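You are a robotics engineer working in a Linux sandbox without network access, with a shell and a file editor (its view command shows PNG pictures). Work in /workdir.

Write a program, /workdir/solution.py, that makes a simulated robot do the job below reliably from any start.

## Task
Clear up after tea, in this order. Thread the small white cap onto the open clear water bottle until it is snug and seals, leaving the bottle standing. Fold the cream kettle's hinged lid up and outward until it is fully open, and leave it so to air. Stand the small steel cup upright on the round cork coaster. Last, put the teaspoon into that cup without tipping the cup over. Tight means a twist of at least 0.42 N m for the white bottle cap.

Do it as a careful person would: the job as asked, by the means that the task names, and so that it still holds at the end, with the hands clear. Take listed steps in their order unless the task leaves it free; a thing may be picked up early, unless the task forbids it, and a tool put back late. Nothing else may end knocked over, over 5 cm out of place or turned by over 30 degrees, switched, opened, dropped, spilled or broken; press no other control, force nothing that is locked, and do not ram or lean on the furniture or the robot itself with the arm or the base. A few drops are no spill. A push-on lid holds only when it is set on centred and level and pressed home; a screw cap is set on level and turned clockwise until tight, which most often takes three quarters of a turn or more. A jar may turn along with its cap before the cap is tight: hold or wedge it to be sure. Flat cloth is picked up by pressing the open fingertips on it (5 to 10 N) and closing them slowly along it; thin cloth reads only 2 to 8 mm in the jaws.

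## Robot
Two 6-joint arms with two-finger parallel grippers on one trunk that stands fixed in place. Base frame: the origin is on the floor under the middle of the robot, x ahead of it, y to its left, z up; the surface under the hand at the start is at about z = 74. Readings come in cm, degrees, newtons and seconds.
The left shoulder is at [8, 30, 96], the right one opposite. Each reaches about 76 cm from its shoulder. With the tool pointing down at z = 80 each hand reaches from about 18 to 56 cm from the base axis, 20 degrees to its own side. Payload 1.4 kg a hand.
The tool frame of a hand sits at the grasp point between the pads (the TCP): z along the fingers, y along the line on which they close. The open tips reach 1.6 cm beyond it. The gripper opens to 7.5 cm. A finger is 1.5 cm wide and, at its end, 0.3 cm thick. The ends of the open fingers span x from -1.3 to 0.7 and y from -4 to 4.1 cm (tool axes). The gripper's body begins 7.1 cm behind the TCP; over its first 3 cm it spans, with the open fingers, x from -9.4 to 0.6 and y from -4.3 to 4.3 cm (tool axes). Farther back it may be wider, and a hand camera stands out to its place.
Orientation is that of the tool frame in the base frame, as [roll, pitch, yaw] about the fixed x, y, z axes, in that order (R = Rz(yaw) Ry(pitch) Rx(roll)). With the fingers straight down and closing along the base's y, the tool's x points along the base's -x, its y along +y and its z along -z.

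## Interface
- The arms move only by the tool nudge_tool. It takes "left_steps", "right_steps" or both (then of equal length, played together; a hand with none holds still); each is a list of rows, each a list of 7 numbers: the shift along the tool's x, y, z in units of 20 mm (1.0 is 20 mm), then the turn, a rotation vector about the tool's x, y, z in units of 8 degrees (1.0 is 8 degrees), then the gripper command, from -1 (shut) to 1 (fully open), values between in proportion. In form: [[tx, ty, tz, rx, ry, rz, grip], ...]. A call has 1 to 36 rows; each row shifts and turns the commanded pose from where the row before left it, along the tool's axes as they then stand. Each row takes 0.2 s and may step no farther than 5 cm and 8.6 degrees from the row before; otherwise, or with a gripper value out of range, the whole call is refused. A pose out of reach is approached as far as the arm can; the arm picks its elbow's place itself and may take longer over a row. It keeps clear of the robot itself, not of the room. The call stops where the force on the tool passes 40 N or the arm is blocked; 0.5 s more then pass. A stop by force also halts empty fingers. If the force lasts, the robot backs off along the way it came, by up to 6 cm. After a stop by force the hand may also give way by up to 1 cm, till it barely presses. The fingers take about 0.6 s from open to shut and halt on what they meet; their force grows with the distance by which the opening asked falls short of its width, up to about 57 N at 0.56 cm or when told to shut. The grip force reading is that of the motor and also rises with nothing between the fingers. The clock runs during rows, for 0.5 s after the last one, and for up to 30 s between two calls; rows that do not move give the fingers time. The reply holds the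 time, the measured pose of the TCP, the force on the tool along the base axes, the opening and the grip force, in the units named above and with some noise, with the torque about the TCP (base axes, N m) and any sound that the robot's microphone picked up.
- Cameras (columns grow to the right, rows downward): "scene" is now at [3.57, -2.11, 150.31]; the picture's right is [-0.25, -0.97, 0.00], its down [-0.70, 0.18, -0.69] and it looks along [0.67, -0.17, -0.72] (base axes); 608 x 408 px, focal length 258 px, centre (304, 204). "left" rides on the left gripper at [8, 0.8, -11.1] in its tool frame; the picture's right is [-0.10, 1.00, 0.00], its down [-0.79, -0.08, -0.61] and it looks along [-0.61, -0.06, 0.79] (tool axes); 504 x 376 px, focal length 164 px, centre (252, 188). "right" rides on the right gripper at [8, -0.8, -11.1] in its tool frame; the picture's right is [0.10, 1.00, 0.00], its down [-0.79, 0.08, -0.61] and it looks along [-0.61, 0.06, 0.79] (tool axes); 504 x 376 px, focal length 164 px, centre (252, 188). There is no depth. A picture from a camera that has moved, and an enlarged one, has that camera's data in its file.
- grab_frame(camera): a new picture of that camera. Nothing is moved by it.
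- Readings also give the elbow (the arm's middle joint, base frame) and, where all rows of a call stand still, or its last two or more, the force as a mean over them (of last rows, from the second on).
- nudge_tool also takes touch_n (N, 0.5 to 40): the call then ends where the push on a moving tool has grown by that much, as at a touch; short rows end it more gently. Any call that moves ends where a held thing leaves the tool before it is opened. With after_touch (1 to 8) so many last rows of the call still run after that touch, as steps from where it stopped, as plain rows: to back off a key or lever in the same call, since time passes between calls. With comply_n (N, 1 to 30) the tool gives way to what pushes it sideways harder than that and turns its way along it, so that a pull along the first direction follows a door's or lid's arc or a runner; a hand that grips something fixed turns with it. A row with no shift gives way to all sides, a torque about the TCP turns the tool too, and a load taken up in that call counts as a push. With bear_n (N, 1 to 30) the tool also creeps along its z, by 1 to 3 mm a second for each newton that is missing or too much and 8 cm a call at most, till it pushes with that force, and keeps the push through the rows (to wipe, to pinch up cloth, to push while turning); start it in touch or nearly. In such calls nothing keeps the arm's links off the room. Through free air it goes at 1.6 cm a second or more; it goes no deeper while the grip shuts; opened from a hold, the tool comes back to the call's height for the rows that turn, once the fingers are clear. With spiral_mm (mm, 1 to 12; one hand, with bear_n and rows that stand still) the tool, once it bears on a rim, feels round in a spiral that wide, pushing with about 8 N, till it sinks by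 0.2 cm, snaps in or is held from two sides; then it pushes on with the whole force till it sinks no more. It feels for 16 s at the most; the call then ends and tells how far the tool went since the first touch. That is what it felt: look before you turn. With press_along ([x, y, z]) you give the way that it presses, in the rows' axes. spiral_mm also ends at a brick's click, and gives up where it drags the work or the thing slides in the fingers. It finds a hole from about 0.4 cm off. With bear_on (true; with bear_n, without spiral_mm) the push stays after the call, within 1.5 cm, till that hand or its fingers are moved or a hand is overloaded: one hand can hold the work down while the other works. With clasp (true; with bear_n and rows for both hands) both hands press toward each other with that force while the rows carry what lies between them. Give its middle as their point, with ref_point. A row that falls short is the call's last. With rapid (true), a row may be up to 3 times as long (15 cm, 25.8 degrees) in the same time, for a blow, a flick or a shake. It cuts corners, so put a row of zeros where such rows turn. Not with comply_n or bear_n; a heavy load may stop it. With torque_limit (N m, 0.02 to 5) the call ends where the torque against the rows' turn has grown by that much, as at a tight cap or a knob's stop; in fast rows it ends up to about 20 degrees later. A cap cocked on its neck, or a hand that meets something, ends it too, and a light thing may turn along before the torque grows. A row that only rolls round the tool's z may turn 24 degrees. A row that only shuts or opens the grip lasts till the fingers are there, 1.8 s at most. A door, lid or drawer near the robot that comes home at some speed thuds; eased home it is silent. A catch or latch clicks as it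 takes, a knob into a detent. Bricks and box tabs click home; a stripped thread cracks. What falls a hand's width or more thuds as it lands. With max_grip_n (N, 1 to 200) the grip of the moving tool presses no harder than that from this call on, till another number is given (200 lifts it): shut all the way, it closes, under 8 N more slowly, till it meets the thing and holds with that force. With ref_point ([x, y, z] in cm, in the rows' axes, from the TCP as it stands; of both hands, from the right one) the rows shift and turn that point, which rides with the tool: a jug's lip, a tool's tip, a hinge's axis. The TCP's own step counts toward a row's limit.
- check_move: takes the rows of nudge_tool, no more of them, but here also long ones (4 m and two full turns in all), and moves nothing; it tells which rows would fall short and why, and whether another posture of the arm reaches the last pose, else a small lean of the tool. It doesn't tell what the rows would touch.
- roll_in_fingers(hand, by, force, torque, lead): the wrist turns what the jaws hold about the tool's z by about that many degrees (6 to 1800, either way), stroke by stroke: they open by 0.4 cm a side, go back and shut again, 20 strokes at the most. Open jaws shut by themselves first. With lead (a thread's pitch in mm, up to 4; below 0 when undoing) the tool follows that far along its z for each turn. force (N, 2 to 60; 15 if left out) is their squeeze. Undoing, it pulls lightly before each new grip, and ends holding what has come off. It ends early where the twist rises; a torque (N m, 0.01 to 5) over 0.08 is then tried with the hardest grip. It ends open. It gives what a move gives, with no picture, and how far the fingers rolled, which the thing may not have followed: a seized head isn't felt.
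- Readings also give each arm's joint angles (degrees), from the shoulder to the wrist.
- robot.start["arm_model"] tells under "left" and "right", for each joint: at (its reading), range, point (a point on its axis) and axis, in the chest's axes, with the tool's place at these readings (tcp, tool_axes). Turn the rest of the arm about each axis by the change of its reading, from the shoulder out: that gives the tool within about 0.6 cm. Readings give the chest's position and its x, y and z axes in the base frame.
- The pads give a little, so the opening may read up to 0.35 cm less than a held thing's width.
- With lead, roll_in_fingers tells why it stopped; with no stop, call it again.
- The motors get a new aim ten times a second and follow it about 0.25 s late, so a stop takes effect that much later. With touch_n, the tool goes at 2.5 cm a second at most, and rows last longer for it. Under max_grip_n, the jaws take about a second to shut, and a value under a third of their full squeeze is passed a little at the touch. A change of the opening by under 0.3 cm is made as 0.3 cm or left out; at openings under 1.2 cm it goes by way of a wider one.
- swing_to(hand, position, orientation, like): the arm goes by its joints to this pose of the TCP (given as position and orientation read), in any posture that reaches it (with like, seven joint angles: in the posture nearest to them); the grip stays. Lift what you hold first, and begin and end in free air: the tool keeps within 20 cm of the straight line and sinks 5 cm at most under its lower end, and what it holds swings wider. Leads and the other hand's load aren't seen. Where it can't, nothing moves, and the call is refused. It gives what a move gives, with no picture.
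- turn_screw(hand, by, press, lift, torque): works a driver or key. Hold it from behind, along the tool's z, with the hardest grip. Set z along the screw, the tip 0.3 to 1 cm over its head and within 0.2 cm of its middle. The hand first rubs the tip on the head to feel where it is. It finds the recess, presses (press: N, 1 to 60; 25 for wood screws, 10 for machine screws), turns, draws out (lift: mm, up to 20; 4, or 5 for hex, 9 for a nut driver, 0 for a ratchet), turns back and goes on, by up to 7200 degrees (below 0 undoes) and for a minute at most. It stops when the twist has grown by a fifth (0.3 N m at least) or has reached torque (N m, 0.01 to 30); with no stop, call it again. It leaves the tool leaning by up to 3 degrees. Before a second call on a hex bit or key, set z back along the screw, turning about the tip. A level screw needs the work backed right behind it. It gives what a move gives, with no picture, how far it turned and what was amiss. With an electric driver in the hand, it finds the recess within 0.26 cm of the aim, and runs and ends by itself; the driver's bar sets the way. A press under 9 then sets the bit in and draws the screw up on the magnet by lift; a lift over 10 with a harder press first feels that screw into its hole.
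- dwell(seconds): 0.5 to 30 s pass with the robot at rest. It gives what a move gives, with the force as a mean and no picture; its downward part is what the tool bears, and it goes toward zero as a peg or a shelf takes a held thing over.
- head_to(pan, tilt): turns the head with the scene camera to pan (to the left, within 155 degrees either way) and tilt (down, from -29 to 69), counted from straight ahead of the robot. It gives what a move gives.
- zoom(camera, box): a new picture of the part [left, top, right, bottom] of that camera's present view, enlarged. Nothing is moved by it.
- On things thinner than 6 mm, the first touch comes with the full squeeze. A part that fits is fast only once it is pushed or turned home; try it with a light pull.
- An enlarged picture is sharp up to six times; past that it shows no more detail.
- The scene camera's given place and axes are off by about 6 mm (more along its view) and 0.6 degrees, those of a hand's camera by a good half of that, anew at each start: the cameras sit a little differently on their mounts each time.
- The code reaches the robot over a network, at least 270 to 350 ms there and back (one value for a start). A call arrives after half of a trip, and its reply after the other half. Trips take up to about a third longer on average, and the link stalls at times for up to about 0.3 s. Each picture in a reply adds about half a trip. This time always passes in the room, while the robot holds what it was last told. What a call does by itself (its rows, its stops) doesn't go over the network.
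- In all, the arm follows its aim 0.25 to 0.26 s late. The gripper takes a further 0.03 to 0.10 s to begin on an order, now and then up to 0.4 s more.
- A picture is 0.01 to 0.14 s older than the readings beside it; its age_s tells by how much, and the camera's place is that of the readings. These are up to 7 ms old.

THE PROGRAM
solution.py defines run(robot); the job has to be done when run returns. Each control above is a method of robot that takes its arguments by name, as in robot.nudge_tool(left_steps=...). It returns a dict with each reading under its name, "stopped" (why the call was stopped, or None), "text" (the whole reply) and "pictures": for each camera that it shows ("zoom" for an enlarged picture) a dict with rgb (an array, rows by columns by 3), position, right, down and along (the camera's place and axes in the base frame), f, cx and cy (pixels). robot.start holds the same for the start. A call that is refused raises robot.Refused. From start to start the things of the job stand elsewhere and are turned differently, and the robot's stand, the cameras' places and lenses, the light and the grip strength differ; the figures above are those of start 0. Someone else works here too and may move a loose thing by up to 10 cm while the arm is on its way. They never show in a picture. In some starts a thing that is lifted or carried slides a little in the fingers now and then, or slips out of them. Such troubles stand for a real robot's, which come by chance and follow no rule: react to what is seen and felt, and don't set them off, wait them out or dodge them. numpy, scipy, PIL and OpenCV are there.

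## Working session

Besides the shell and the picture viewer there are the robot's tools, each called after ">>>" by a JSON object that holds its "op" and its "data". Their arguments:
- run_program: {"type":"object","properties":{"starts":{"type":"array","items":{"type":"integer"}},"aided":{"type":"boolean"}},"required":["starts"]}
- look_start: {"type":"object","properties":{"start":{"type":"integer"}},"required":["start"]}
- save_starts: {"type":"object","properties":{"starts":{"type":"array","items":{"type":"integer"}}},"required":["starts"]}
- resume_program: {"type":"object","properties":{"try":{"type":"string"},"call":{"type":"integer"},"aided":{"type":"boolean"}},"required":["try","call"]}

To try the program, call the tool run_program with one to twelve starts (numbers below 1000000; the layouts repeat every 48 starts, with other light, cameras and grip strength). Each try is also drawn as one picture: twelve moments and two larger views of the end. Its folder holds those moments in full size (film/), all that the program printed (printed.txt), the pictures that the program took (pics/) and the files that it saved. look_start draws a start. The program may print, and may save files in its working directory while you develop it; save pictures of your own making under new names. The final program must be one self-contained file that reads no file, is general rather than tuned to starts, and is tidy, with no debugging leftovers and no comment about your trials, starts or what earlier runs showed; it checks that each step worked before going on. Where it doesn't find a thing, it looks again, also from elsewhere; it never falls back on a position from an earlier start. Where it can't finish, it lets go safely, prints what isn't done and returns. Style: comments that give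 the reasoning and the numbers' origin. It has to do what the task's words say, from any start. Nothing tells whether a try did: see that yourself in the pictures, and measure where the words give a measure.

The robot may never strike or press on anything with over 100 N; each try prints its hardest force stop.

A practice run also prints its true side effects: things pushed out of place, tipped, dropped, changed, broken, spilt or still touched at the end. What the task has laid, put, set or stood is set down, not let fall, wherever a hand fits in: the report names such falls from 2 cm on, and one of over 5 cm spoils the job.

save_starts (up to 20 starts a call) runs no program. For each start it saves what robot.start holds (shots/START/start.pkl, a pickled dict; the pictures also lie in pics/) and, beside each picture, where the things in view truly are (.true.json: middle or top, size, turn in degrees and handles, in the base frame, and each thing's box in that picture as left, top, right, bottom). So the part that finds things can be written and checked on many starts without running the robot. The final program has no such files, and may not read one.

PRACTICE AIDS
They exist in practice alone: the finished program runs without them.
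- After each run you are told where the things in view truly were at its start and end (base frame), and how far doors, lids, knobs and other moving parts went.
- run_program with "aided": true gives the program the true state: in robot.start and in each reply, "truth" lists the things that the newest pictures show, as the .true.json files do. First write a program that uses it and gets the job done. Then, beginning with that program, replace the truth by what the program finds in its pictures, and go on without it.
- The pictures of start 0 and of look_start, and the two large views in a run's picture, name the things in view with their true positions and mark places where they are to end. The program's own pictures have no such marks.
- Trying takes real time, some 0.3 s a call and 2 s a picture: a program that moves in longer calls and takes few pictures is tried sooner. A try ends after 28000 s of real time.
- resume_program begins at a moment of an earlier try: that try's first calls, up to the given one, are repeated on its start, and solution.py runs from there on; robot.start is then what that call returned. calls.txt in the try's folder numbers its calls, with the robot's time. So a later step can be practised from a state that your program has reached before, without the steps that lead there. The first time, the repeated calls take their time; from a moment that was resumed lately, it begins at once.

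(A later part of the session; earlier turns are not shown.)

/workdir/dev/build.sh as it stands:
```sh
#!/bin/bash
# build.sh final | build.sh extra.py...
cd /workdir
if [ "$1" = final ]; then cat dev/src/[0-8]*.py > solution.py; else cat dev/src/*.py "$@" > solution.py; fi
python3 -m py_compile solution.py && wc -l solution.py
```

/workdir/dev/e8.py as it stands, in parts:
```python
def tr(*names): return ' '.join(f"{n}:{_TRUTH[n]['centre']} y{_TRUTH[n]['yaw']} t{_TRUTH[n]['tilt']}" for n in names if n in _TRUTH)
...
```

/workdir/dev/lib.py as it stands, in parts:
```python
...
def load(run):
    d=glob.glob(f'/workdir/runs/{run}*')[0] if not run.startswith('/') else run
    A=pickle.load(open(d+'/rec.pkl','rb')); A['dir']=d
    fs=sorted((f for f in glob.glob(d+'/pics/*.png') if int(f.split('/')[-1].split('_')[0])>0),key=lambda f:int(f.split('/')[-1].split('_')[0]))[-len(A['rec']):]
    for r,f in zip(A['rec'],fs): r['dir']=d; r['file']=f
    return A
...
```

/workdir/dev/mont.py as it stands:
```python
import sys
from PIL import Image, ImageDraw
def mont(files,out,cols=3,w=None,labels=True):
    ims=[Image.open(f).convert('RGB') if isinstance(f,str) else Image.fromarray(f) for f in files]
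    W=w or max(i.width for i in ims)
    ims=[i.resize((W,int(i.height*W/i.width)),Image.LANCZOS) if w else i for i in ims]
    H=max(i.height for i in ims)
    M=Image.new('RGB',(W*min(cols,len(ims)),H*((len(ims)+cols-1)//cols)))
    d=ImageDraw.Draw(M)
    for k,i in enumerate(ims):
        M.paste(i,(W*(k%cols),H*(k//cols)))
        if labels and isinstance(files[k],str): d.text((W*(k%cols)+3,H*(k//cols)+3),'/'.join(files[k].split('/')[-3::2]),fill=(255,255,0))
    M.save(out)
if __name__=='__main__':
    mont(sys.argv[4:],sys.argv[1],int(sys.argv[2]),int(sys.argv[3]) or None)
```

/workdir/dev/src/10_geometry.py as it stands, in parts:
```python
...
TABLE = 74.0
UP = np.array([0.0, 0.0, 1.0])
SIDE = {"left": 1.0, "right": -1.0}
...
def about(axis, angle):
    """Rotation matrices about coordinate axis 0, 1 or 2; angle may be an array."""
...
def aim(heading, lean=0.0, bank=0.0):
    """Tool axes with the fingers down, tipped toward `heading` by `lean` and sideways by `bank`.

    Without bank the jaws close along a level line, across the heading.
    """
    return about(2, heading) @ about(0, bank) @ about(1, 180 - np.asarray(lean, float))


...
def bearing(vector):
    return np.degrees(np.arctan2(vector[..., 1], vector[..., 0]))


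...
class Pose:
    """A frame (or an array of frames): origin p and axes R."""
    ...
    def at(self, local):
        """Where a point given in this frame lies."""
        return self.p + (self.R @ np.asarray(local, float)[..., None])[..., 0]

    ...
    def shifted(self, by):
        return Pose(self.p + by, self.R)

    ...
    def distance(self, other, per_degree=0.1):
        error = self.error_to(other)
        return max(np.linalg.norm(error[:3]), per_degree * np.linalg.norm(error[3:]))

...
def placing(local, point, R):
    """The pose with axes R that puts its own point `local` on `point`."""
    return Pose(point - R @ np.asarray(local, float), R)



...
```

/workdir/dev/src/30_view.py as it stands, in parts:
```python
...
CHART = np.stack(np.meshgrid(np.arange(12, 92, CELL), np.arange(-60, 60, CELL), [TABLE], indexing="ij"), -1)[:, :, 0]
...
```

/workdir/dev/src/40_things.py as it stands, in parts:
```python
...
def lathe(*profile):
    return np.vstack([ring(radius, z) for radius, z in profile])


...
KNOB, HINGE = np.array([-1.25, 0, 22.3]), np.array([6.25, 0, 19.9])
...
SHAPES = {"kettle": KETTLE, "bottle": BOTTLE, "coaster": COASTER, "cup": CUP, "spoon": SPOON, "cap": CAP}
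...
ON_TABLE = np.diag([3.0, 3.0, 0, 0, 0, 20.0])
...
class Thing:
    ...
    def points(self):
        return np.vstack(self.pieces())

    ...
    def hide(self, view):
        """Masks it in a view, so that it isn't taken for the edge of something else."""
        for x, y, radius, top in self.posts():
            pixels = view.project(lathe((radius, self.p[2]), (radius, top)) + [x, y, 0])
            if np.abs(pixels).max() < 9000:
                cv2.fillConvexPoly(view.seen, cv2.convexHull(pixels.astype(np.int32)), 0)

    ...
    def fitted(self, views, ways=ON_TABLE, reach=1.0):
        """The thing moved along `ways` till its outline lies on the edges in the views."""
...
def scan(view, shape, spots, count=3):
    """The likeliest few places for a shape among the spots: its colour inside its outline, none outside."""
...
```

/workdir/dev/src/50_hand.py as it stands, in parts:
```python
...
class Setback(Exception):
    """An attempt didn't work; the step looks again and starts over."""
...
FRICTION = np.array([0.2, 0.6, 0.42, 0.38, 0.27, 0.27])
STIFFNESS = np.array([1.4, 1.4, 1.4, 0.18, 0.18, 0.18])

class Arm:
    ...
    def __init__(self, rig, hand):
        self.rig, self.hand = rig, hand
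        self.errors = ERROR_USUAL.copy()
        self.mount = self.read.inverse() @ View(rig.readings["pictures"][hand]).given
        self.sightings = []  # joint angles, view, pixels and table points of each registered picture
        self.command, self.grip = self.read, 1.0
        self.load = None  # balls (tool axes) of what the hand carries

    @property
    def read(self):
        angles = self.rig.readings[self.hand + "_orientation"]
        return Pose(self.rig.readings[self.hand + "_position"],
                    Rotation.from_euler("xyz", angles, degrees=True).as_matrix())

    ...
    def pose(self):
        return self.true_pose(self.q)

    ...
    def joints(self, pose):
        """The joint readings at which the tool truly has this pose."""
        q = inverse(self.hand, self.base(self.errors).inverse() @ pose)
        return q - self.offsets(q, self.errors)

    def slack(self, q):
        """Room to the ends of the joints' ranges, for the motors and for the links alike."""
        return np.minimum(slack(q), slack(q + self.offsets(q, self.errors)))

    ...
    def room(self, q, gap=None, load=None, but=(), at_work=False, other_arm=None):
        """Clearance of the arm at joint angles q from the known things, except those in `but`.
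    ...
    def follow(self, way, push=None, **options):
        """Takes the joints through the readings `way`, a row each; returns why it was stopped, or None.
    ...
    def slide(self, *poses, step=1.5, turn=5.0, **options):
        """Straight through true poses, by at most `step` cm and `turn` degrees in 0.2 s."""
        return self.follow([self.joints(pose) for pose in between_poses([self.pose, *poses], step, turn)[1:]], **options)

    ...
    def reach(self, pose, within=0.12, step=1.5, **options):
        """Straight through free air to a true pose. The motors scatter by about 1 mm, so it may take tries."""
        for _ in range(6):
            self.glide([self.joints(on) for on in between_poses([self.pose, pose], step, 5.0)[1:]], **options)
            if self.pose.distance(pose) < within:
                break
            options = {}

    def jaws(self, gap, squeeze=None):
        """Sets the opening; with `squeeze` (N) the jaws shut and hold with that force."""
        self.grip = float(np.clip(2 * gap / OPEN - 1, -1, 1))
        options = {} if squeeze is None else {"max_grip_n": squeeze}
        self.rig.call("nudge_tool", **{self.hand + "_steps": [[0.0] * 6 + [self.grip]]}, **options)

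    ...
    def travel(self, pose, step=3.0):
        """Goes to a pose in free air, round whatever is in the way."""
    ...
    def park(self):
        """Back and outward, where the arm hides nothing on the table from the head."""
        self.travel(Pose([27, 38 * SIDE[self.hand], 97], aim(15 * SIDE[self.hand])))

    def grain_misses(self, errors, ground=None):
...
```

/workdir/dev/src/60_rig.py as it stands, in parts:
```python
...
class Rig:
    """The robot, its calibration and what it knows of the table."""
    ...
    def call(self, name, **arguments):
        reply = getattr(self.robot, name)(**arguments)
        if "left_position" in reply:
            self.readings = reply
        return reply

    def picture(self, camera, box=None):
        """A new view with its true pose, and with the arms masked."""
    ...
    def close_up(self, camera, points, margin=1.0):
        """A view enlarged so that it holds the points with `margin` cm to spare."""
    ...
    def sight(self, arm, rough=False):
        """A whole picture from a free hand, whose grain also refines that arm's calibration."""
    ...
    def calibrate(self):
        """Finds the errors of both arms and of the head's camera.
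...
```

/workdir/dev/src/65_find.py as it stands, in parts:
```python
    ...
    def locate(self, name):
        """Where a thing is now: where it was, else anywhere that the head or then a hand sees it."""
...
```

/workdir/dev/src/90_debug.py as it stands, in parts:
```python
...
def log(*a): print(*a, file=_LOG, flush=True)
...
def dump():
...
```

View /workdir/dev/v.png

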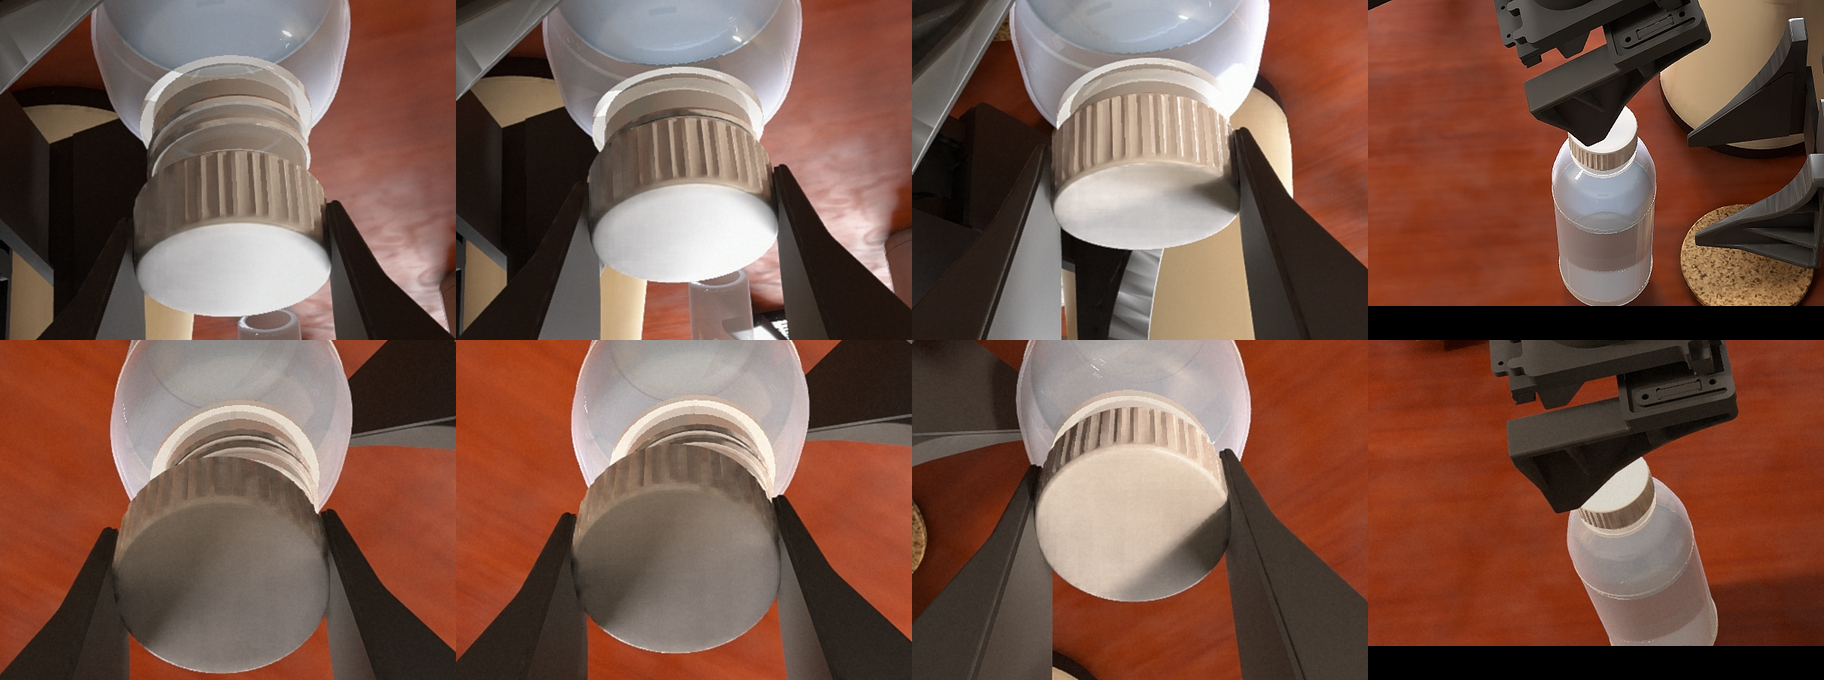

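```bash
cd /workdir
sed -i 's/STIFFNESS = np.array(\[1.4, 1.4, 1.4, 0.18, 0.18, 0.18\])/STIFFNESS = np.array([1.25, 1.25, 1.25, 0.45, 0.35, 0.3])/' dev/src/50_hand.py
cat > dev/e9.py <<'E'
def lidpose(k,a): return k.pose@Pose(HINGE,about(1,a))
def run(robot):
    rig=Rig(robot)
    try:
        rig.calibrate()
        for n in SHAPES: t=rig.locate(n)
        k=rig.things['kettle']; arm=rig.arms['right']; h=bearing(k.pose.R[:,0])
        log('kettle',k.p,h,_TRUTH['kettle lid'])
        G=KNOB-HINGE+[0,0,0.1]
        def tool(dh,lean,a,f):
            L=lidpose(k,a); R=L.R@k.pose.R.T@aim(h+dh,lean)@about(1,-(1-f)*a)
            return placing([-0.3,0,0.7],L.at(G),R)
        for dh in (0,10,20):
            for lean in (50,60,70,80):
                log(dh,lean,[float(arm.slack(arm.joints(tool(dh,lean,a,0))).round(0)) for a in (0,20,40,60)],arm.room(arm.joints(tool(dh,lean,0,0)),gap=5,but=['kettle']).round(1))
        dh=10
        lean=min(l for l in range(50,86,5) if arm.slack(arm.joints(tool(dh,l,45,0)))>6); log('lean',lean)
        g=tool(dh,lean,0,0)
        arm.jaws(5); arm.travel(g.shifted(-5*g.R[:,2]+1*UP))
        pts=np.vstack([k.pose.at(lathe((7,17),(7,31)))])
        def see(t):
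            rig.picture('right'); rig.close_up('scene',pts,1); r=rig.call('dwell',seconds=0.6)
            log('>>',t,_TRUTH['kettle lid']['now'],_TRUTH['kettle lid']['handles'],tr('kettle'),arm.pose.p,r['right_force'],r['right_finger_gap'])
        see('stand')
        arm.reach(g,step=0.6); see('at'); arm.jaws(0,squeeze=20); see('grip')
        top=90-lean+15
        for a in range(10,top+1,10):
            arm.slide(*[tool(dh,lean,b,0) for b in np.arange(a-8,a+1,2)],step=0.5); see(a)
        arm.jaws(5); see('open')
        arm.slide(arm.pose.shifted(-8*arm.pose.R[:,2]+UP)); see('back')
    finally: dump()
E
dev/build.sh dev/e9.py
```

```text
1110 solution.py
```

>>> {"op": "run_program", "data": {"starts": [4,6], "aided": true}}

```text
start 4: the program crashed; ended at 83 s after 53 calls; force stops 0; side effects: none; picture: runs/016_start4/film.png
truly, at the start (base frame, cm): water bottle middle [39.5, 24.1, 82.9], turned -91.0 degrees; kettle lid middle [61.2, 0.1, 93.9], turned to -0.0 degrees (shut 0.0, open 82.0); steel cup middle [34.8, -17.7, 76.6], turned 147.0 degrees; coaster middle [45.3, 0.8, 74.3], turned -171.0 degrees; teaspoon middle [31.1, -3.7, 74.7], turned 39.0 degrees; white bottle cap middle [50.9, 26.0, 74.8], turned -180.0 degrees; battery middle [55.5, -46.0, 74.5], turned 90.0 degrees; used battery box middle [53.0, -55.5, 76.2], turned -180.0 degrees; kettle switch middle [66.4, -9.7, 76.2], turned to -0.0 degrees (shut 0.0, open 14.0); drying cloth middle [72.9, -32.2, 74.1], its own corners [[83.5, -16.3, 74.2], [57.9, -21.3, 74.5], [62.7, -47.2, 74.1], [88.2, -42.1, 74.3]], 100% lying open; kettle middle [64.0, 0.0, 83.8], turned 0.0 degrees; wipe pack lid middle [69.5, 46.5, 79.0], turned to -0.0 degrees (shut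 0.0, open 150.0); wet wipe pack middle [69.5, 46.5, 76.6], turned 112.0 degrees
truly, at the end (base frame, cm): water bottle middle [39.5, 24.1, 82.9], turned -91.0 degrees; kettle lid middle [61.2, 0.1, 93.9], turned to -0.0 degrees (shut 0.0, open 82.0); steel cup middle [34.8, -17.7, 76.6], turned 147.0 degrees; coaster middle [45.3, 0.8, 74.3], turned -171.0 degrees; teaspoon middle [31.1, -3.7, 74.7], turned 39.0 degrees; kettle middle [64.0, 0.0, 83.8], turned 0.0 degrees; kettle switch middle [66.4, -9.7, 76.2], turned to -0.0 degrees (shut 0.0, open 14.0); blue bottle cap middle [86.5, 8.9, 89.8], turned 180.0 degrees; white bottle cap middle [50.9, 26.0, 74.8], turned -180.0 degrees; frosted bottle middle [86.5, 8.9, 82.1], turned -180.0 degrees; toothpick tray middle [84.0, -13.5, 74.4], turned -160.0 degrees; drying cloth middle [72.9, -32.2, 74.1], its own corners [[83.5, -16.3, 74.2], [57.9, -21.3, 74.5], [62.7, -47.2, 74.1], [88.2, -42.1, 74.3]], 100% lying open
truly, parts that move: kettle lid turns from 0 (shut) to 82 (open) degrees: -0 at the start, -0 to -0 on the way, -0 at the end; kettle switch turns from 0 (shut) to 14 (open) degrees: -0 at the start, -0 to -0 on the way, -0 at the end; wipe pack lid turns from 0 (shut) to 150 (open) degrees: -0 at the start, -0 to -0 on the way, -0 at the end
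Traceback (most recent call last):
  File "solution.py", line 1103, in run
    see('stand')
    ~~~^^^^^^^^^
  File "solution.py", line 1102, in see
    log('>>',t,_TRUTH['kettle lid']['now'],_TRUTH['kettle lid']['handles'],tr('kettle'),arm.pose.p,r['right_force'],r['right_finger_gap'])
                                                                           ^^
NameError: name 'tr' is not defined. Did you mean: 't'?

start 6: the program crashed; ended at 83 s after 49 calls; force stops 0; side effects: none; picture: runs/016_start6/film.png
truly, at the start (base frame, cm): water bottle middle [50.4, 15.0, 82.9], turned 48.0 degrees; kettle lid middle [72.0, -4.9, 93.9], turned to -0.0 degrees (shut 0.0, open 82.0); steel cup middle [46.6, -22.5, 76.6], turned -147.0 degrees; coaster middle [52.2, -4.0, 74.3], turned -121.0 degrees; teaspoon middle [33.8, -10.0, 74.7], turned 67.0 degrees; white bottle cap middle [61.7, 21.0, 74.8], turned -180.0 degrees; used battery box middle [63.0, -60.5, 76.2], turned -180.0 degrees; kettle switch middle [77.2, -14.7, 76.2], turned to -0.0 degrees (shut 0.0, open 14.0); wipe pack lid middle [79.5, 41.5, 79.0], turned to -0.0 degrees (shut 0.0, open 150.0); kettle middle [74.8, -5.0, 83.8], turned 0.0 degrees; wet wipe pack middle [79.5, 41.5, 76.6], turned 112.0 degrees
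truly, at the end (base frame, cm): water bottle middle [50.4, 15.0, 82.9], turned 48.0 degrees; kettle lid middle [72.0, -4.9, 93.9], turned to -0.0 degrees (shut 0.0, open 82.0); steel cup middle [46.6, -22.5, 76.6], turned -147.0 degrees; coaster middle [52.2, -4.0, 74.3], turned -121.0 degrees; teaspoon middle [33.8, -10.0, 74.7], turned 67.0 degrees; white bottle cap middle [61.7, 21.0, 74.8], turned -180.0 degrees
truly, parts that move: kettle lid turns from 0 (shut) to 82 (open) degrees: -0 at the start, -0 to -0 on the way, -0 at the end; kettle switch turns from 0 (shut) to 14 (open) degrees: -0 at the start, -0 to -0 on the way, -0 at the end; wipe pack lid turns from 0 (shut) to 150 (open) degrees: -0 at the start, -0 to -0 on the way, -0 at the end
Traceback (most recent call last):
  File "solution.py", line 1085, in run
    for n in SHAPES: t=rig.locate(n)
                       ~~~~~~~~~~^^^
  File "solution.py", line 920, in locate
    raise Setback(f"the {name} isn't to be seen")
<run_path>.Setback: the cap isn't to be seen
```

```bash
cd /workdir; cat >> dev/src/90_debug.py <<'E'
def tr(*names): return ' '.join(f"{n}:{_TRUTH[n]['centre']} y{_TRUTH[n].get('yaw')} t{_TRUTH[n].get('tilt')}" for n in names if n in _TRUTH)
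E
cat > dev/src/65_find.py <<'E'

    def mask_things(self, view, name, place=None):
        """Masks the other things; with a `place`, only those that may stand before it."""
        for other_name, other in self.things.items():
            away = np.linalg.norm((other.p - view.pose.p)[:2])
            before = place is None or (other_name != "coaster" and away < np.linalg.norm((place - view.pose.p)[:2]) + 3)
            if other_name != name and before:
                other.hide(view)

    def look(self, name, camera="scene", guess=None, ways=ON_TABLE):
        """Fits a thing anew in a close-up of the place where it was, or where it is guessed to be."""
        thing = guess or self.things[name]
        view = self.close_up(camera, thing.points(), 2.0)
        self.mask_things(view, name, thing.p)
        return thing.fitted([view], ways)

    def search(self, name, camera="scene"):
        """Searches all of the table that a camera shows; a thing that is found is noted."""
        if camera == "scene":
            view = self.close_up(camera, [[18, -40, TABLE], [18, 40, TABLE], [80, 0, TABLE + 23]])
        else:
            view = self.sight(self.arms[camera])
        self.mask_things(view, name)
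        spots = CHART[::2, ::2].reshape(-1, 3)
        spots = spots[(np.hypot(spots[:, 0], spots[:, 1]) < 82) & (np.abs(spots[:, 1]) < 50)]
        for guess in scan(view, SHAPES[name], spots):
            thing = self.look(name, camera, guess) if guess.fit > 0.3 else guess
            if thing.is_there:
                self.things[name] = thing
                return thing
        return None

    def update(self, name):
        """Has the head look whether a thing is still in its place, and where else. False if it is gone."""
        if name in self.things:
            thing = self.look(name)
            if thing.is_there:
                self.things[name] = thing
            if thing.is_there or thing.shown < 0.4:
                return True
        return self.search(name) is not None

    def locate(self, name):
        """Where a thing is now. If the head doesn't see it, the arms make way, and then look themselves."""
        if self.update(name):
            return self.things[name]
        self.things.pop(name, None)
        free = [arm for arm in self.arms.values() if not arm.busy]
        for arm in free:
            arm.park()
        thing = self.search(name)
        for x, y, z, heading, lean in ((45, 32, 101, -10, 42), (48, 8, 103, -25, 42), (32, 15, 100, -40, 15)):
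            for arm in free:
                if thing is None:
                    side = SIDE[arm.hand]
                    arm.travel(Pose([x, y * side, z], aim(heading * side, lean)))
                    thing = self.search(name, arm.hand)
                    arm.park()
        if thing is None:
            raise Setback(f"the {name} isn't to be seen")
        return thing
E
python3 - <<'E'
import re
p='/workdir/dev/src/50_hand.py'; s=open(p).read()
s=s.replace("""        self.load = None  # balls (tool axes) of what the hand carries
""","""        self.load = None  # balls (tool axes) of what the hand carries
        self.busy = False  # the hand holds something
""")
s=s.replace("""        self.travel(Pose([27, 38 * SIDE[self.hand], 97], aim(15 * SIDE[self.hand])))
""","""        pose = Pose([27, 38 * SIDE[self.hand], 97], aim(15 * SIDE[self.hand]))
        if self.pose.distance(pose) > 3:
            self.travel(pose)
""")
open(p,'w').write(s)
E
dev/build.sh dev/e9.py
```

```text
1135 solution.py
```

>>> {"op": "run_program", "data": {"starts": [4,6], "aided": true}}

```text
start 4: the program ran to its end; ended at 134 s after 94 calls; force stops 0; side effects: none; picture: runs/017_start4/film.png
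truly, at the start (base frame, cm): water bottle middle [39.5, 24.1, 82.9], turned -91.0 degrees; kettle lid middle [61.2, 0.1, 93.9], turned to -0.0 degrees (shut 0.0, open 82.0); steel cup middle [34.8, -17.7, 76.6], turned 147.0 degrees; coaster middle [45.3, 0.8, 74.3], turned -171.0 degrees; teaspoon middle [31.1, -3.7, 74.7], turned 39.0 degrees; white bottle cap middle [50.9, 26.0, 74.8], turned -180.0 degrees; battery middle [55.5, -46.0, 74.5], turned 90.0 degrees; used battery box middle [53.0, -55.5, 76.2], turned -180.0 degrees; kettle switch middle [66.4, -9.7, 76.2], turned to -0.0 degrees (shut 0.0, open 14.0); drying cloth middle [72.9, -32.2, 74.1], its own corners [[83.5, -16.3, 74.2], [57.9, -21.3, 74.5], [62.7, -47.2, 74.1], [88.2, -42.1, 74.3]], 100% lying open; kettle middle [64.0, 0.0, 83.8], turned 0.0 degrees; wipe pack lid middle [69.5, 46.5, 79.0], turned to -0.0 degrees (shut 0.0, open 150.0); wet wipe pack middle [69.5, 46.5, 76.6], turned 112.0 degrees
truly, at the end (base frame, cm): water bottle middle [39.5, 24.1, 82.9], turned -91.0 degrees; kettle lid middle [61.3, 0.3, 93.9], turned to -0.0 degrees (shut 0.0, open 82.0); steel cup middle [34.8, -17.7, 76.6], turned 147.0 degrees; coaster middle [45.3, 0.8, 74.3], turned -171.0 degrees; teaspoon middle [31.1, -3.7, 74.7], turned 39.0 degrees; kettle middle [64.1, 0.2, 83.8], turned -2.0 degrees; kettle switch middle [66.1, -9.6, 76.2], turned to 0.0 degrees (shut 0.0, open 14.0); white bottle cap middle [50.9, 26.0, 74.8], turned -180.0 degrees; blue bottle cap middle [86.5, 8.9, 89.8], turned 180.0 degrees; frosted bottle middle [86.5, 8.9, 82.1], turned -180.0 degrees; new toothpick middle [83.4, -11.8, 74.2], turned -160.0 degrees; new toothpick middle [83.5, -12.3, 74.2], turned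 -159.0 degrees; new toothpick middle [83.8, -12.7, 74.2], turned -160.0 degrees; new toothpick middle [83.9, -13.3, 74.2], turned -161.0 degrees; toothpick tray middle [84.0, -13.5, 74.4], turned -160.0 degrees; new toothpick middle [84.0, -13.8, 74.2], turned -159.0 degrees
truly, parts that move: kettle lid turns from 0 (shut) to 82 (open) degrees: -0 at the start, -0 to 0.1 on the way, -0 at the end; kettle switch turns from 0 (shut) to 14 (open) degrees: -0 at the start, -0 to -0 on the way, 0 at the end; wipe pack lid turns from 0 (shut) to 150 (open) degrees: -0 at the start, -0 to -0 on the way, -0 at the end

start 6: the program ran to its end; ended at 142 s after 91 calls; force stops 0; side effects: none; picture: runs/017_start6/film.png
truly, at the start (base frame, cm): water bottle middle [50.4, 15.0, 82.9], turned 48.0 degrees; kettle lid middle [72.0, -4.9, 93.9], turned to -0.0 degrees (shut 0.0, open 82.0); steel cup middle [46.6, -22.5, 76.6], turned -147.0 degrees; coaster middle [52.2, -4.0, 74.3], turned -121.0 degrees; teaspoon middle [33.8, -10.0, 74.7], turned 67.0 degrees; white bottle cap middle [61.7, 21.0, 74.8], turned -180.0 degrees; used battery box middle [63.0, -60.5, 76.2], turned -180.0 degrees; kettle switch middle [77.2, -14.7, 76.2], turned to -0.0 degrees (shut 0.0, open 14.0); wipe pack lid middle [79.5, 41.5, 79.0], turned to -0.0 degrees (shut 0.0, open 150.0); kettle middle [74.8, -5.0, 83.8], turned 0.0 degrees; wet wipe pack middle [79.5, 41.5, 76.6], turned 112.0 degrees
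truly, at the end (base frame, cm): water bottle middle [50.4, 15.0, 82.9], turned 48.0 degrees; kettle lid middle [72.0, -4.9, 93.9], turned to -0.0 degrees (shut 0.0, open 82.0); steel cup middle [46.6, -22.5, 76.6], turned -147.0 degrees; coaster middle [52.2, -4.0, 74.3], turned -121.0 degrees; teaspoon middle [33.8, -10.0, 74.7], turned 67.0 degrees; kettle middle [74.8, -4.9, 83.8], turned -1.0 degrees; kettle switch middle [77.1, -14.6, 76.2], turned to 0.0 degrees (shut 0.0, open 14.0); blue bottle cap middle [97.3, 3.9, 89.8], turned 180.0 degrees; white bottle cap middle [61.7, 21.0, 74.8], turned -180.0 degrees; frosted bottle middle [97.3, 3.9, 82.1], turned -180.0 degrees; toothpick tray middle [94.0, -18.5, 74.4], turned -160.0 degrees; drying cloth middle [82.9, -37.2, 74.1], its own corners [[93.5, -21.3, 74.2], [67.9, -26.3, 74.5], [72.7, -52.2, 74.1], [98.2, -47.1, 74.3]], 100% lying open
truly, parts that move: kettle lid turns from 0 (shut) to 82 (open) degrees: -0 at the start, -0 to -0 on the way, -0 at the end; kettle switch turns from 0 (shut) to 14 (open) degrees: -0 at the start, -0 to -0 on the way, 0 at the end; wipe pack lid turns from 0 (shut) to 150 (open) degrees: -0 at the start, -0 to -0 on the way, -0 at the end
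```

```bash
cd /workdir; sed -n '/^kettle/,$p' runs/017_start4/log.txt | cut -c1-200; python3 - <<'E'
exec(open('dev/lib.py').read())
ims=[]
for run in ('017_start4','017_start6'):
    A=load(run)
    R=[r for r in A['rec'] if 'see' in r['by']]
    for r in R[2:8]: ims.append(np.array(Image.open(r['file']).convert('RGB')))
mont(ims,'dev/v.png',4,456)
E
```

```text
kettle [61.01 -0.51 74.  ] -2.9467832129311637 {'name': 'kettle lid', 'centre': [61.2, 0.1, 93.9], 'handles': [[59.6, 0.0, 96.2]], 'moves': 'turns', 'axis': [0.0, 1.0, 0.0], 'pivot': [67.1, 0.0, 93.9]
0 50 [33.0, 10.0, -33.0, -49.0] 16.5
0 60 [54.0, 44.0, 29.0, -16.0] 16.5
0 70 [50.0, 51.0, 52.0, 39.0] 15.6
0 80 [47.0, 48.0, 49.0, 51.0] 13.1
10 50 [42.0, 32.0, 6.0, -34.0] 16.5
10 60 [61.0, 55.0, 44.0, 27.0] 16.5
10 70 [61.0, 63.0, 61.0, 50.0] 15.6
10 80 [54.0, 59.0, 60.0, 59.0] 13.1
20 50 [47.0, 41.0, 29.0, -13.0] 16.5
20 60 [66.0, 61.0, 53.0, 41.0] 16.5
20 70 [72.0, 74.0, 67.0, 57.0] 15.6
20 80 [51.0, 55.0, 59.0, 64.0] 13.1
lean 55
  #49 76.1 r n=1 [ 26.92 -38.69  97.33] F [-0.6, 0.2, -0.4] T [0.08, 0.0, 0.03] g 4.99 0.1  
  #50 81.7 r n=24 [ 55.08  -1.13 100.38] F [-3.9, -3.7, -1.6] T [-0.1, 0.05, 0.02] g 4.99 0.1  
>> stand -0.0 [[59.6, 0.0, 96.2]] kettle:[64.0, 0.0, 83.8] y0.0 t0 [ 55.07  -1.1  100.4 ] [-5.0, -2.9, -1.4] 4.99
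  #54 86.8 r n=10 [59.12 -0.64 96.52] F [-9.1, -5.3, -1.4] T [-0.06, 0.03, -0.06] g 4.99 0.2  
  #55 88.0 r n=1 [59.01 -0.35 96.36] F [10.8, 6.4, 2.2] T [-0.09, 0.06, 0.01] g 4.99 0.0  
  #56 89.0 r n=1 [59.1  -0.53 96.3 ] F [0.7, 1.2, -2.0] T [0.03, -0.06, -0.04] g 4.99 0.0  
  #57 90.0 r n=1 [58.97 -0.51 96.23] F [-0.8, -0.8, -2.1] T [0.02, -0.08, 0.04] g 4.99 0.1  
  #58 91.1 r n=1 [59.08 -0.69 96.29] F [-2.1, -0.3, -1.8] T [0.03, 0.04, -0.06] g 4.99 0.1  
  #59 92.1 r n=1 [58.87 -0.52 96.36] F [-3.2, -2.5, -2.3] T [-0.02, -0.05, -0.01] g 4.99 0.2  
>> at -0.0 [[59.6, 0.0, 96.2]] kettle:[64.0, 0.0, 83.8] y0.0 t0 [58.89 -0.54 96.4 ] [-0.3, -0.5, -1.4] 4.99
  #63 97.2 r n=1 [58.9  -0.73 96.44] F [1.1, 0.1, -0.4] T [0.09, -0.09, 0.05] g 2.31 16.0 {'max_grip_n': 20} 
>> grip 0.0 [[59.6, 0.0, 96.2]] kettle:[64.0, 0.0, 83.8] y0.0 t0 [58.89 -0.71 96.46] [1.3, 0.0, 0.6] 2.31
  #67 101.3 r n=5 [59.08 -1.   96.46] F [-1.4, 1.1, -0.1] T [-0.23, -0.03, -0.15] g 2.34 15.8  
>> 10 0.0 [[59.6, 0.0, 96.2]] kettle:[64.0, 0.0, 83.8] y0.0 t0 [59.08 -0.99 96.45] [-3.4, -2.0, -0.3] 2.31
  #71 106.0 r n=8 [59.12 -1.06 96.53] F [-9.2, -4.1, -3.9] T [-0.04, -0.12, 0.02] g 2.31 16.3  
>> 20 0.0 [[59.6, 0.0, 96.2]] kettle:[64.0, 0.0, 83.8] y0.0 t0 [59.13 -1.06 96.54] [-8.1, -4.9, -3.1] 2.31
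  #75 111.5 r n=11 [59.28 -1.03 96.65] F [-14.4, -7.7, -4.8] T [0.0, -0.13, 0.08] g 2.31 15.7  
>> 30 0.0 [[59.7, 0.0, 96.3]] kettle:[64.1, 0.0, 83.8] y0.0 t0 [59.29 -1.04 96.66] [-5.0, -0.4, -1.5] 2.31
  #79 117.8 r n=13 [60.26 -1.09 97.11] F [3.8, 5.3, -0.4] T [-0.21, 0.08, 0.01] g 2.31 15.7  
>> 40 0.0 [[60.6, 0.0, 96.6]] kettle:[64.5, 0.0, 84.0] y-1.0 t3 [60.26 -1.09 97.07] [-2.9, 0.4, -2.1] 2.31
  #83 124.1 r n=14 [61.6  -0.91 97.6 ] F [2.1, 4.0, 0.0] T [-0.05, 0.14, 0.07] g 2.31 15.8  
>> 50 0.1 [[62.1, 0.2, 97.0]] kettle:[65.1, 0.1, 84.2] y-2.0 t6 [61.79 -0.82 97.66] [-0.1, 0.9, -1.5] 2.29
  #87 127.5 r n=1 [63.12 -0.69 98.77] F [-2.8, -1.5, -3.7] T [-0.02, 0.13, 0.1] g 4.99 0.0  
>> open -0.0 [[59.7, 0.3, 96.2]] kettle:[64.1, 0.2, 83.8] y-2.0 t0 [63.14 -0.7  98.83] [-2.9, -1.8, -4.0] 4.99
  #91 131.9 r n=6 [ 56.92  -1.81 104.43] F [7.5, 4.2, 3.6] T [0.05, -0.01, 0.11] g 4.99 0.1  
>> back -0.0 [[59.7, 0.3, 96.2]] kettle:[64.1, 0.2, 83.8] y-2.0 t0 [ 56.91  -1.81 104.42] [5.1, 3.5, 2.3] 4.99
```

View /workdir/dev/v.png

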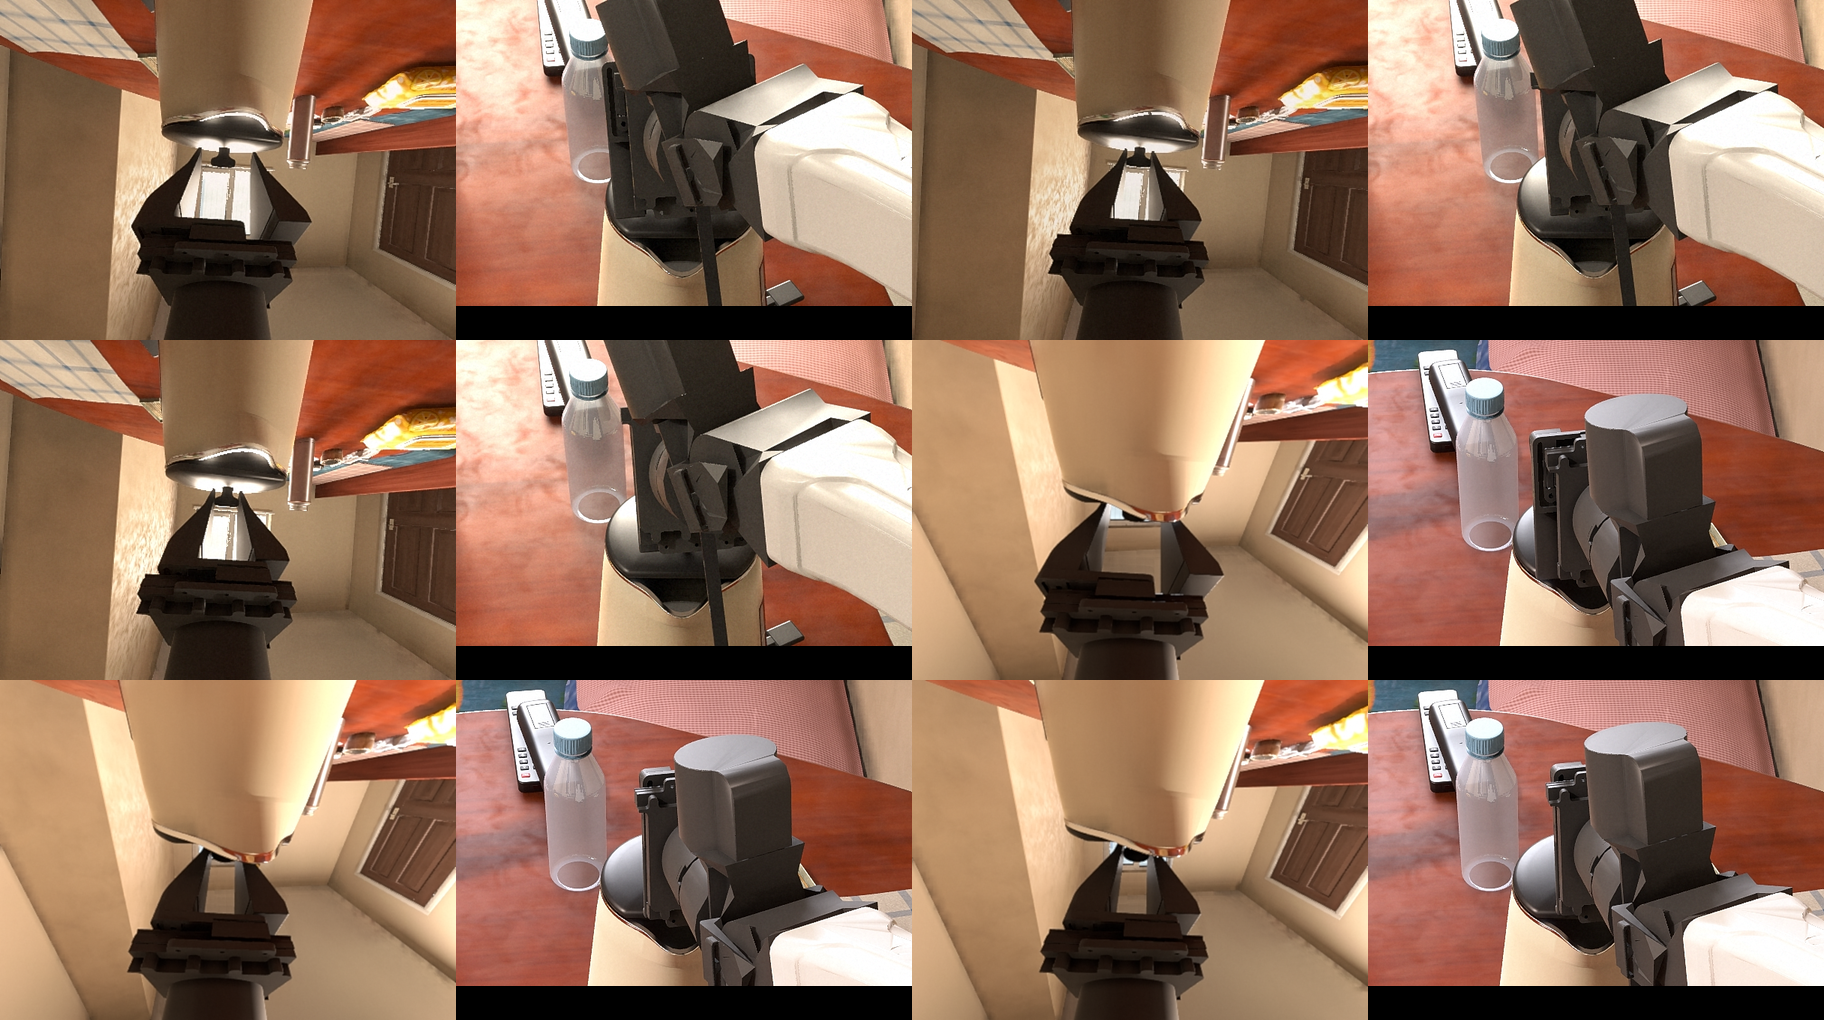

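```bash
cd /workdir; cat > dev/e9.py <<'E'
def lidpose(k,a): return k.pose@Pose(HINGE,about(1,a))
def run(robot):
    rig=Rig(robot)
    try:
        rig.calibrate()
        for n in ('kettle','bottle','cup'): t=rig.locate(n)
        k=rig.things['kettle']; arm=rig.arms['right']; h=bearing(k.pose.R[:,0])
        log('kettle',k.p,h,_TRUTH['kettle lid'])
        G=KNOB-HINGE+[0,0,0.1]
        def tool(dh,lean,a,f):
            L=lidpose(k,a); R=L.R@k.pose.R.T@aim(h+dh,lean)@about(1,-(1-f)*a)
            return placing([-0.3,0,0.7],L.at(G),R)
        dh=10
        lean=min(l for l in range(50,86,5) if arm.slack(arm.joints(tool(dh,l,45,0)))>6); log('lean',lean)
        g=tool(dh,lean,0,0)
        arm.jaws(5); arm.travel(g.shifted(-5*g.R[:,2]+1*UP))
        def see(t):
            rig.picture('right'); r=rig.call('dwell',seconds=0.6)
            log('>>',t,_TRUTH['kettle lid']['now'],tr('kettle'),arm.pose.p-g.p,r['right_force'],r['right_ft_torque'],r['right_finger_gap'],'cmd',arm.command.p-arm.read.p)
            return _TRUTH['kettle lid']['now'],_TRUTH['kettle']
        arm.reach(g,step=0.6,within=0.25); see('at'); arm.jaws(0,squeeze=25); see('grip')
        for F in np.arange(2,26,1.5):
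            arm.follow([arm.joints(g)],push=[0,0,F,0,0,0]); a,t=see(F)
            if a>3 or t['tilt']>2 or t['centre'][2]>84.3: break
        if a>3:
            for b in range(int(a)+8,90-lean+16,8):
                arm.follow([arm.joints(tool(dh,lean,b,0))]); see(f'to {b}')
        else: arm.follow([arm.joints(g)]*3)
        arm.jaws(5); see('open')
        arm.slide(arm.pose.shifted(-8*arm.pose.R[:,2]+UP)); see('back')
        arm.park(); rig.close_up('scene',k.pose.at(lathe((7,17),(7,31))),1); log(_TRUTH['kettle lid']['now'])
    finally: dump()
E
dev/build.sh dev/e9.py
```

```text
1136 solution.py
```

>>> {"op": "run_program", "data": {"starts": [4,6], "aided": true}}

```text
start 4: the program ran to its end; ended at 130 s after 91 calls; force stops 0; side effects: none; picture: runs/018_start4/film.png
truly, at the start (base frame, cm): water bottle middle [39.5, 24.1, 82.9], turned -91.0 degrees; kettle lid middle [61.2, 0.1, 93.9], turned to -0.0 degrees (shut 0.0, open 82.0); steel cup middle [34.8, -17.7, 76.6], turned 147.0 degrees; coaster middle [45.3, 0.8, 74.3], turned -171.0 degrees; teaspoon middle [31.1, -3.7, 74.7], turned 39.0 degrees; white bottle cap middle [50.9, 26.0, 74.8], turned -180.0 degrees; battery middle [55.5, -46.0, 74.5], turned 90.0 degrees; used battery box middle [53.0, -55.5, 76.2], turned -180.0 degrees; kettle switch middle [66.4, -9.7, 76.2], turned to -0.0 degrees (shut 0.0, open 14.0); drying cloth middle [72.9, -32.2, 74.1], its own corners [[83.5, -16.3, 74.2], [57.9, -21.3, 74.5], [62.7, -47.2, 74.1], [88.2, -42.1, 74.3]], 100% lying open; kettle middle [64.0, 0.0, 83.8], turned 0.0 degrees; wipe pack lid middle [69.5, 46.5, 79.0], turned to -0.0 degrees (shut 0.0, open 150.0); wet wipe pack middle [69.5, 46.5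, 76.6], turned 112.0 degrees
truly, at the end (base frame, cm): water bottle middle [39.5, 24.1, 82.9], turned -91.0 degrees; kettle lid middle [60.5, 0.1, 94.2], turned to 2.9 degrees (shut 0.0, open 82.0); steel cup middle [34.8, -17.7, 76.6], turned 147.0 degrees; coaster middle [45.3, 0.8, 74.3], turned -171.0 degrees; teaspoon middle [31.1, -3.7, 74.7], turned 39.0 degrees; white bottle cap middle [50.9, 26.0, 74.8], turned -180.0 degrees; battery middle [55.5, -46.0, 74.5], turned 90.0 degrees; used battery box middle [53.0, -55.5, 76.2], turned -180.0 degrees; battery middle [58.0, -46.0, 74.5], turned -100.0 degrees
truly, parts that move: kettle lid turns from 0 (shut) to 82 (open) degrees: -0 at the start, -0 to 53.7 on the way, 2.9 at the end; kettle switch turns from 0 (shut) to 14 (open) degrees: -0 at the start, -0 to -0 on the way, 0 at the end; wipe pack lid turns from 0 (shut) to 150 (open) degrees: -0 at the start, -0 to -0 on the way, -0 at the end

start 6: the program ran to its end; ended at 143 s after 92 calls; force stops 0; side effects: none; picture: runs/018_start6/film.png
truly, at the start (base frame, cm): water bottle middle [50.4, 15.0, 82.9], turned 48.0 degrees; kettle lid middle [72.0, -4.9, 93.9], turned to -0.0 degrees (shut 0.0, open 82.0); steel cup middle [46.6, -22.5, 76.6], turned -147.0 degrees; coaster middle [52.2, -4.0, 74.3], turned -121.0 degrees; teaspoon middle [33.8, -10.0, 74.7], turned 67.0 degrees; white bottle cap middle [61.7, 21.0, 74.8], turned -180.0 degrees; used battery box middle [63.0, -60.5, 76.2], turned -180.0 degrees; kettle switch middle [77.2, -14.7, 76.2], turned to -0.0 degrees (shut 0.0, open 14.0); wipe pack lid middle [79.5, 41.5, 79.0], turned to -0.0 degrees (shut 0.0, open 150.0); kettle middle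 [74.8, -5.0, 83.8], turned 0.0 degrees; wet wipe pack middle [79.5, 41.5, 76.6], turned 112.0 degrees
truly, at the end (base frame, cm): water bottle middle [50.4, 15.0, 82.9], turned 48.0 degrees; kettle lid middle [71.6, -5.1, 94.2], turned to 2.9 degrees (shut 0.0, open 82.0); steel cup middle [46.6, -22.5, 76.6], turned -147.0 degrees; coaster middle [52.2, -4.0, 74.3], turned -121.0 degrees; teaspoon middle [33.8, -10.0, 74.7], turned 67.0 degrees; white bottle cap middle [61.7, 21.0, 74.8], turned -180.0 degrees
truly, parts that move: kettle lid turns from 0 (shut) to 82 (open) degrees: -0 at the start, -0 to 39 on the way, 2.9 at the end; kettle switch turns from 0 (shut) to 14 (open) degrees: -0 at the start, -0 to -0 on the way, 0 at the end; wipe pack lid turns from 0 (shut) to 150 (open) degrees: -0 at the start, -0 to -0 on the way, -0 at the end
```

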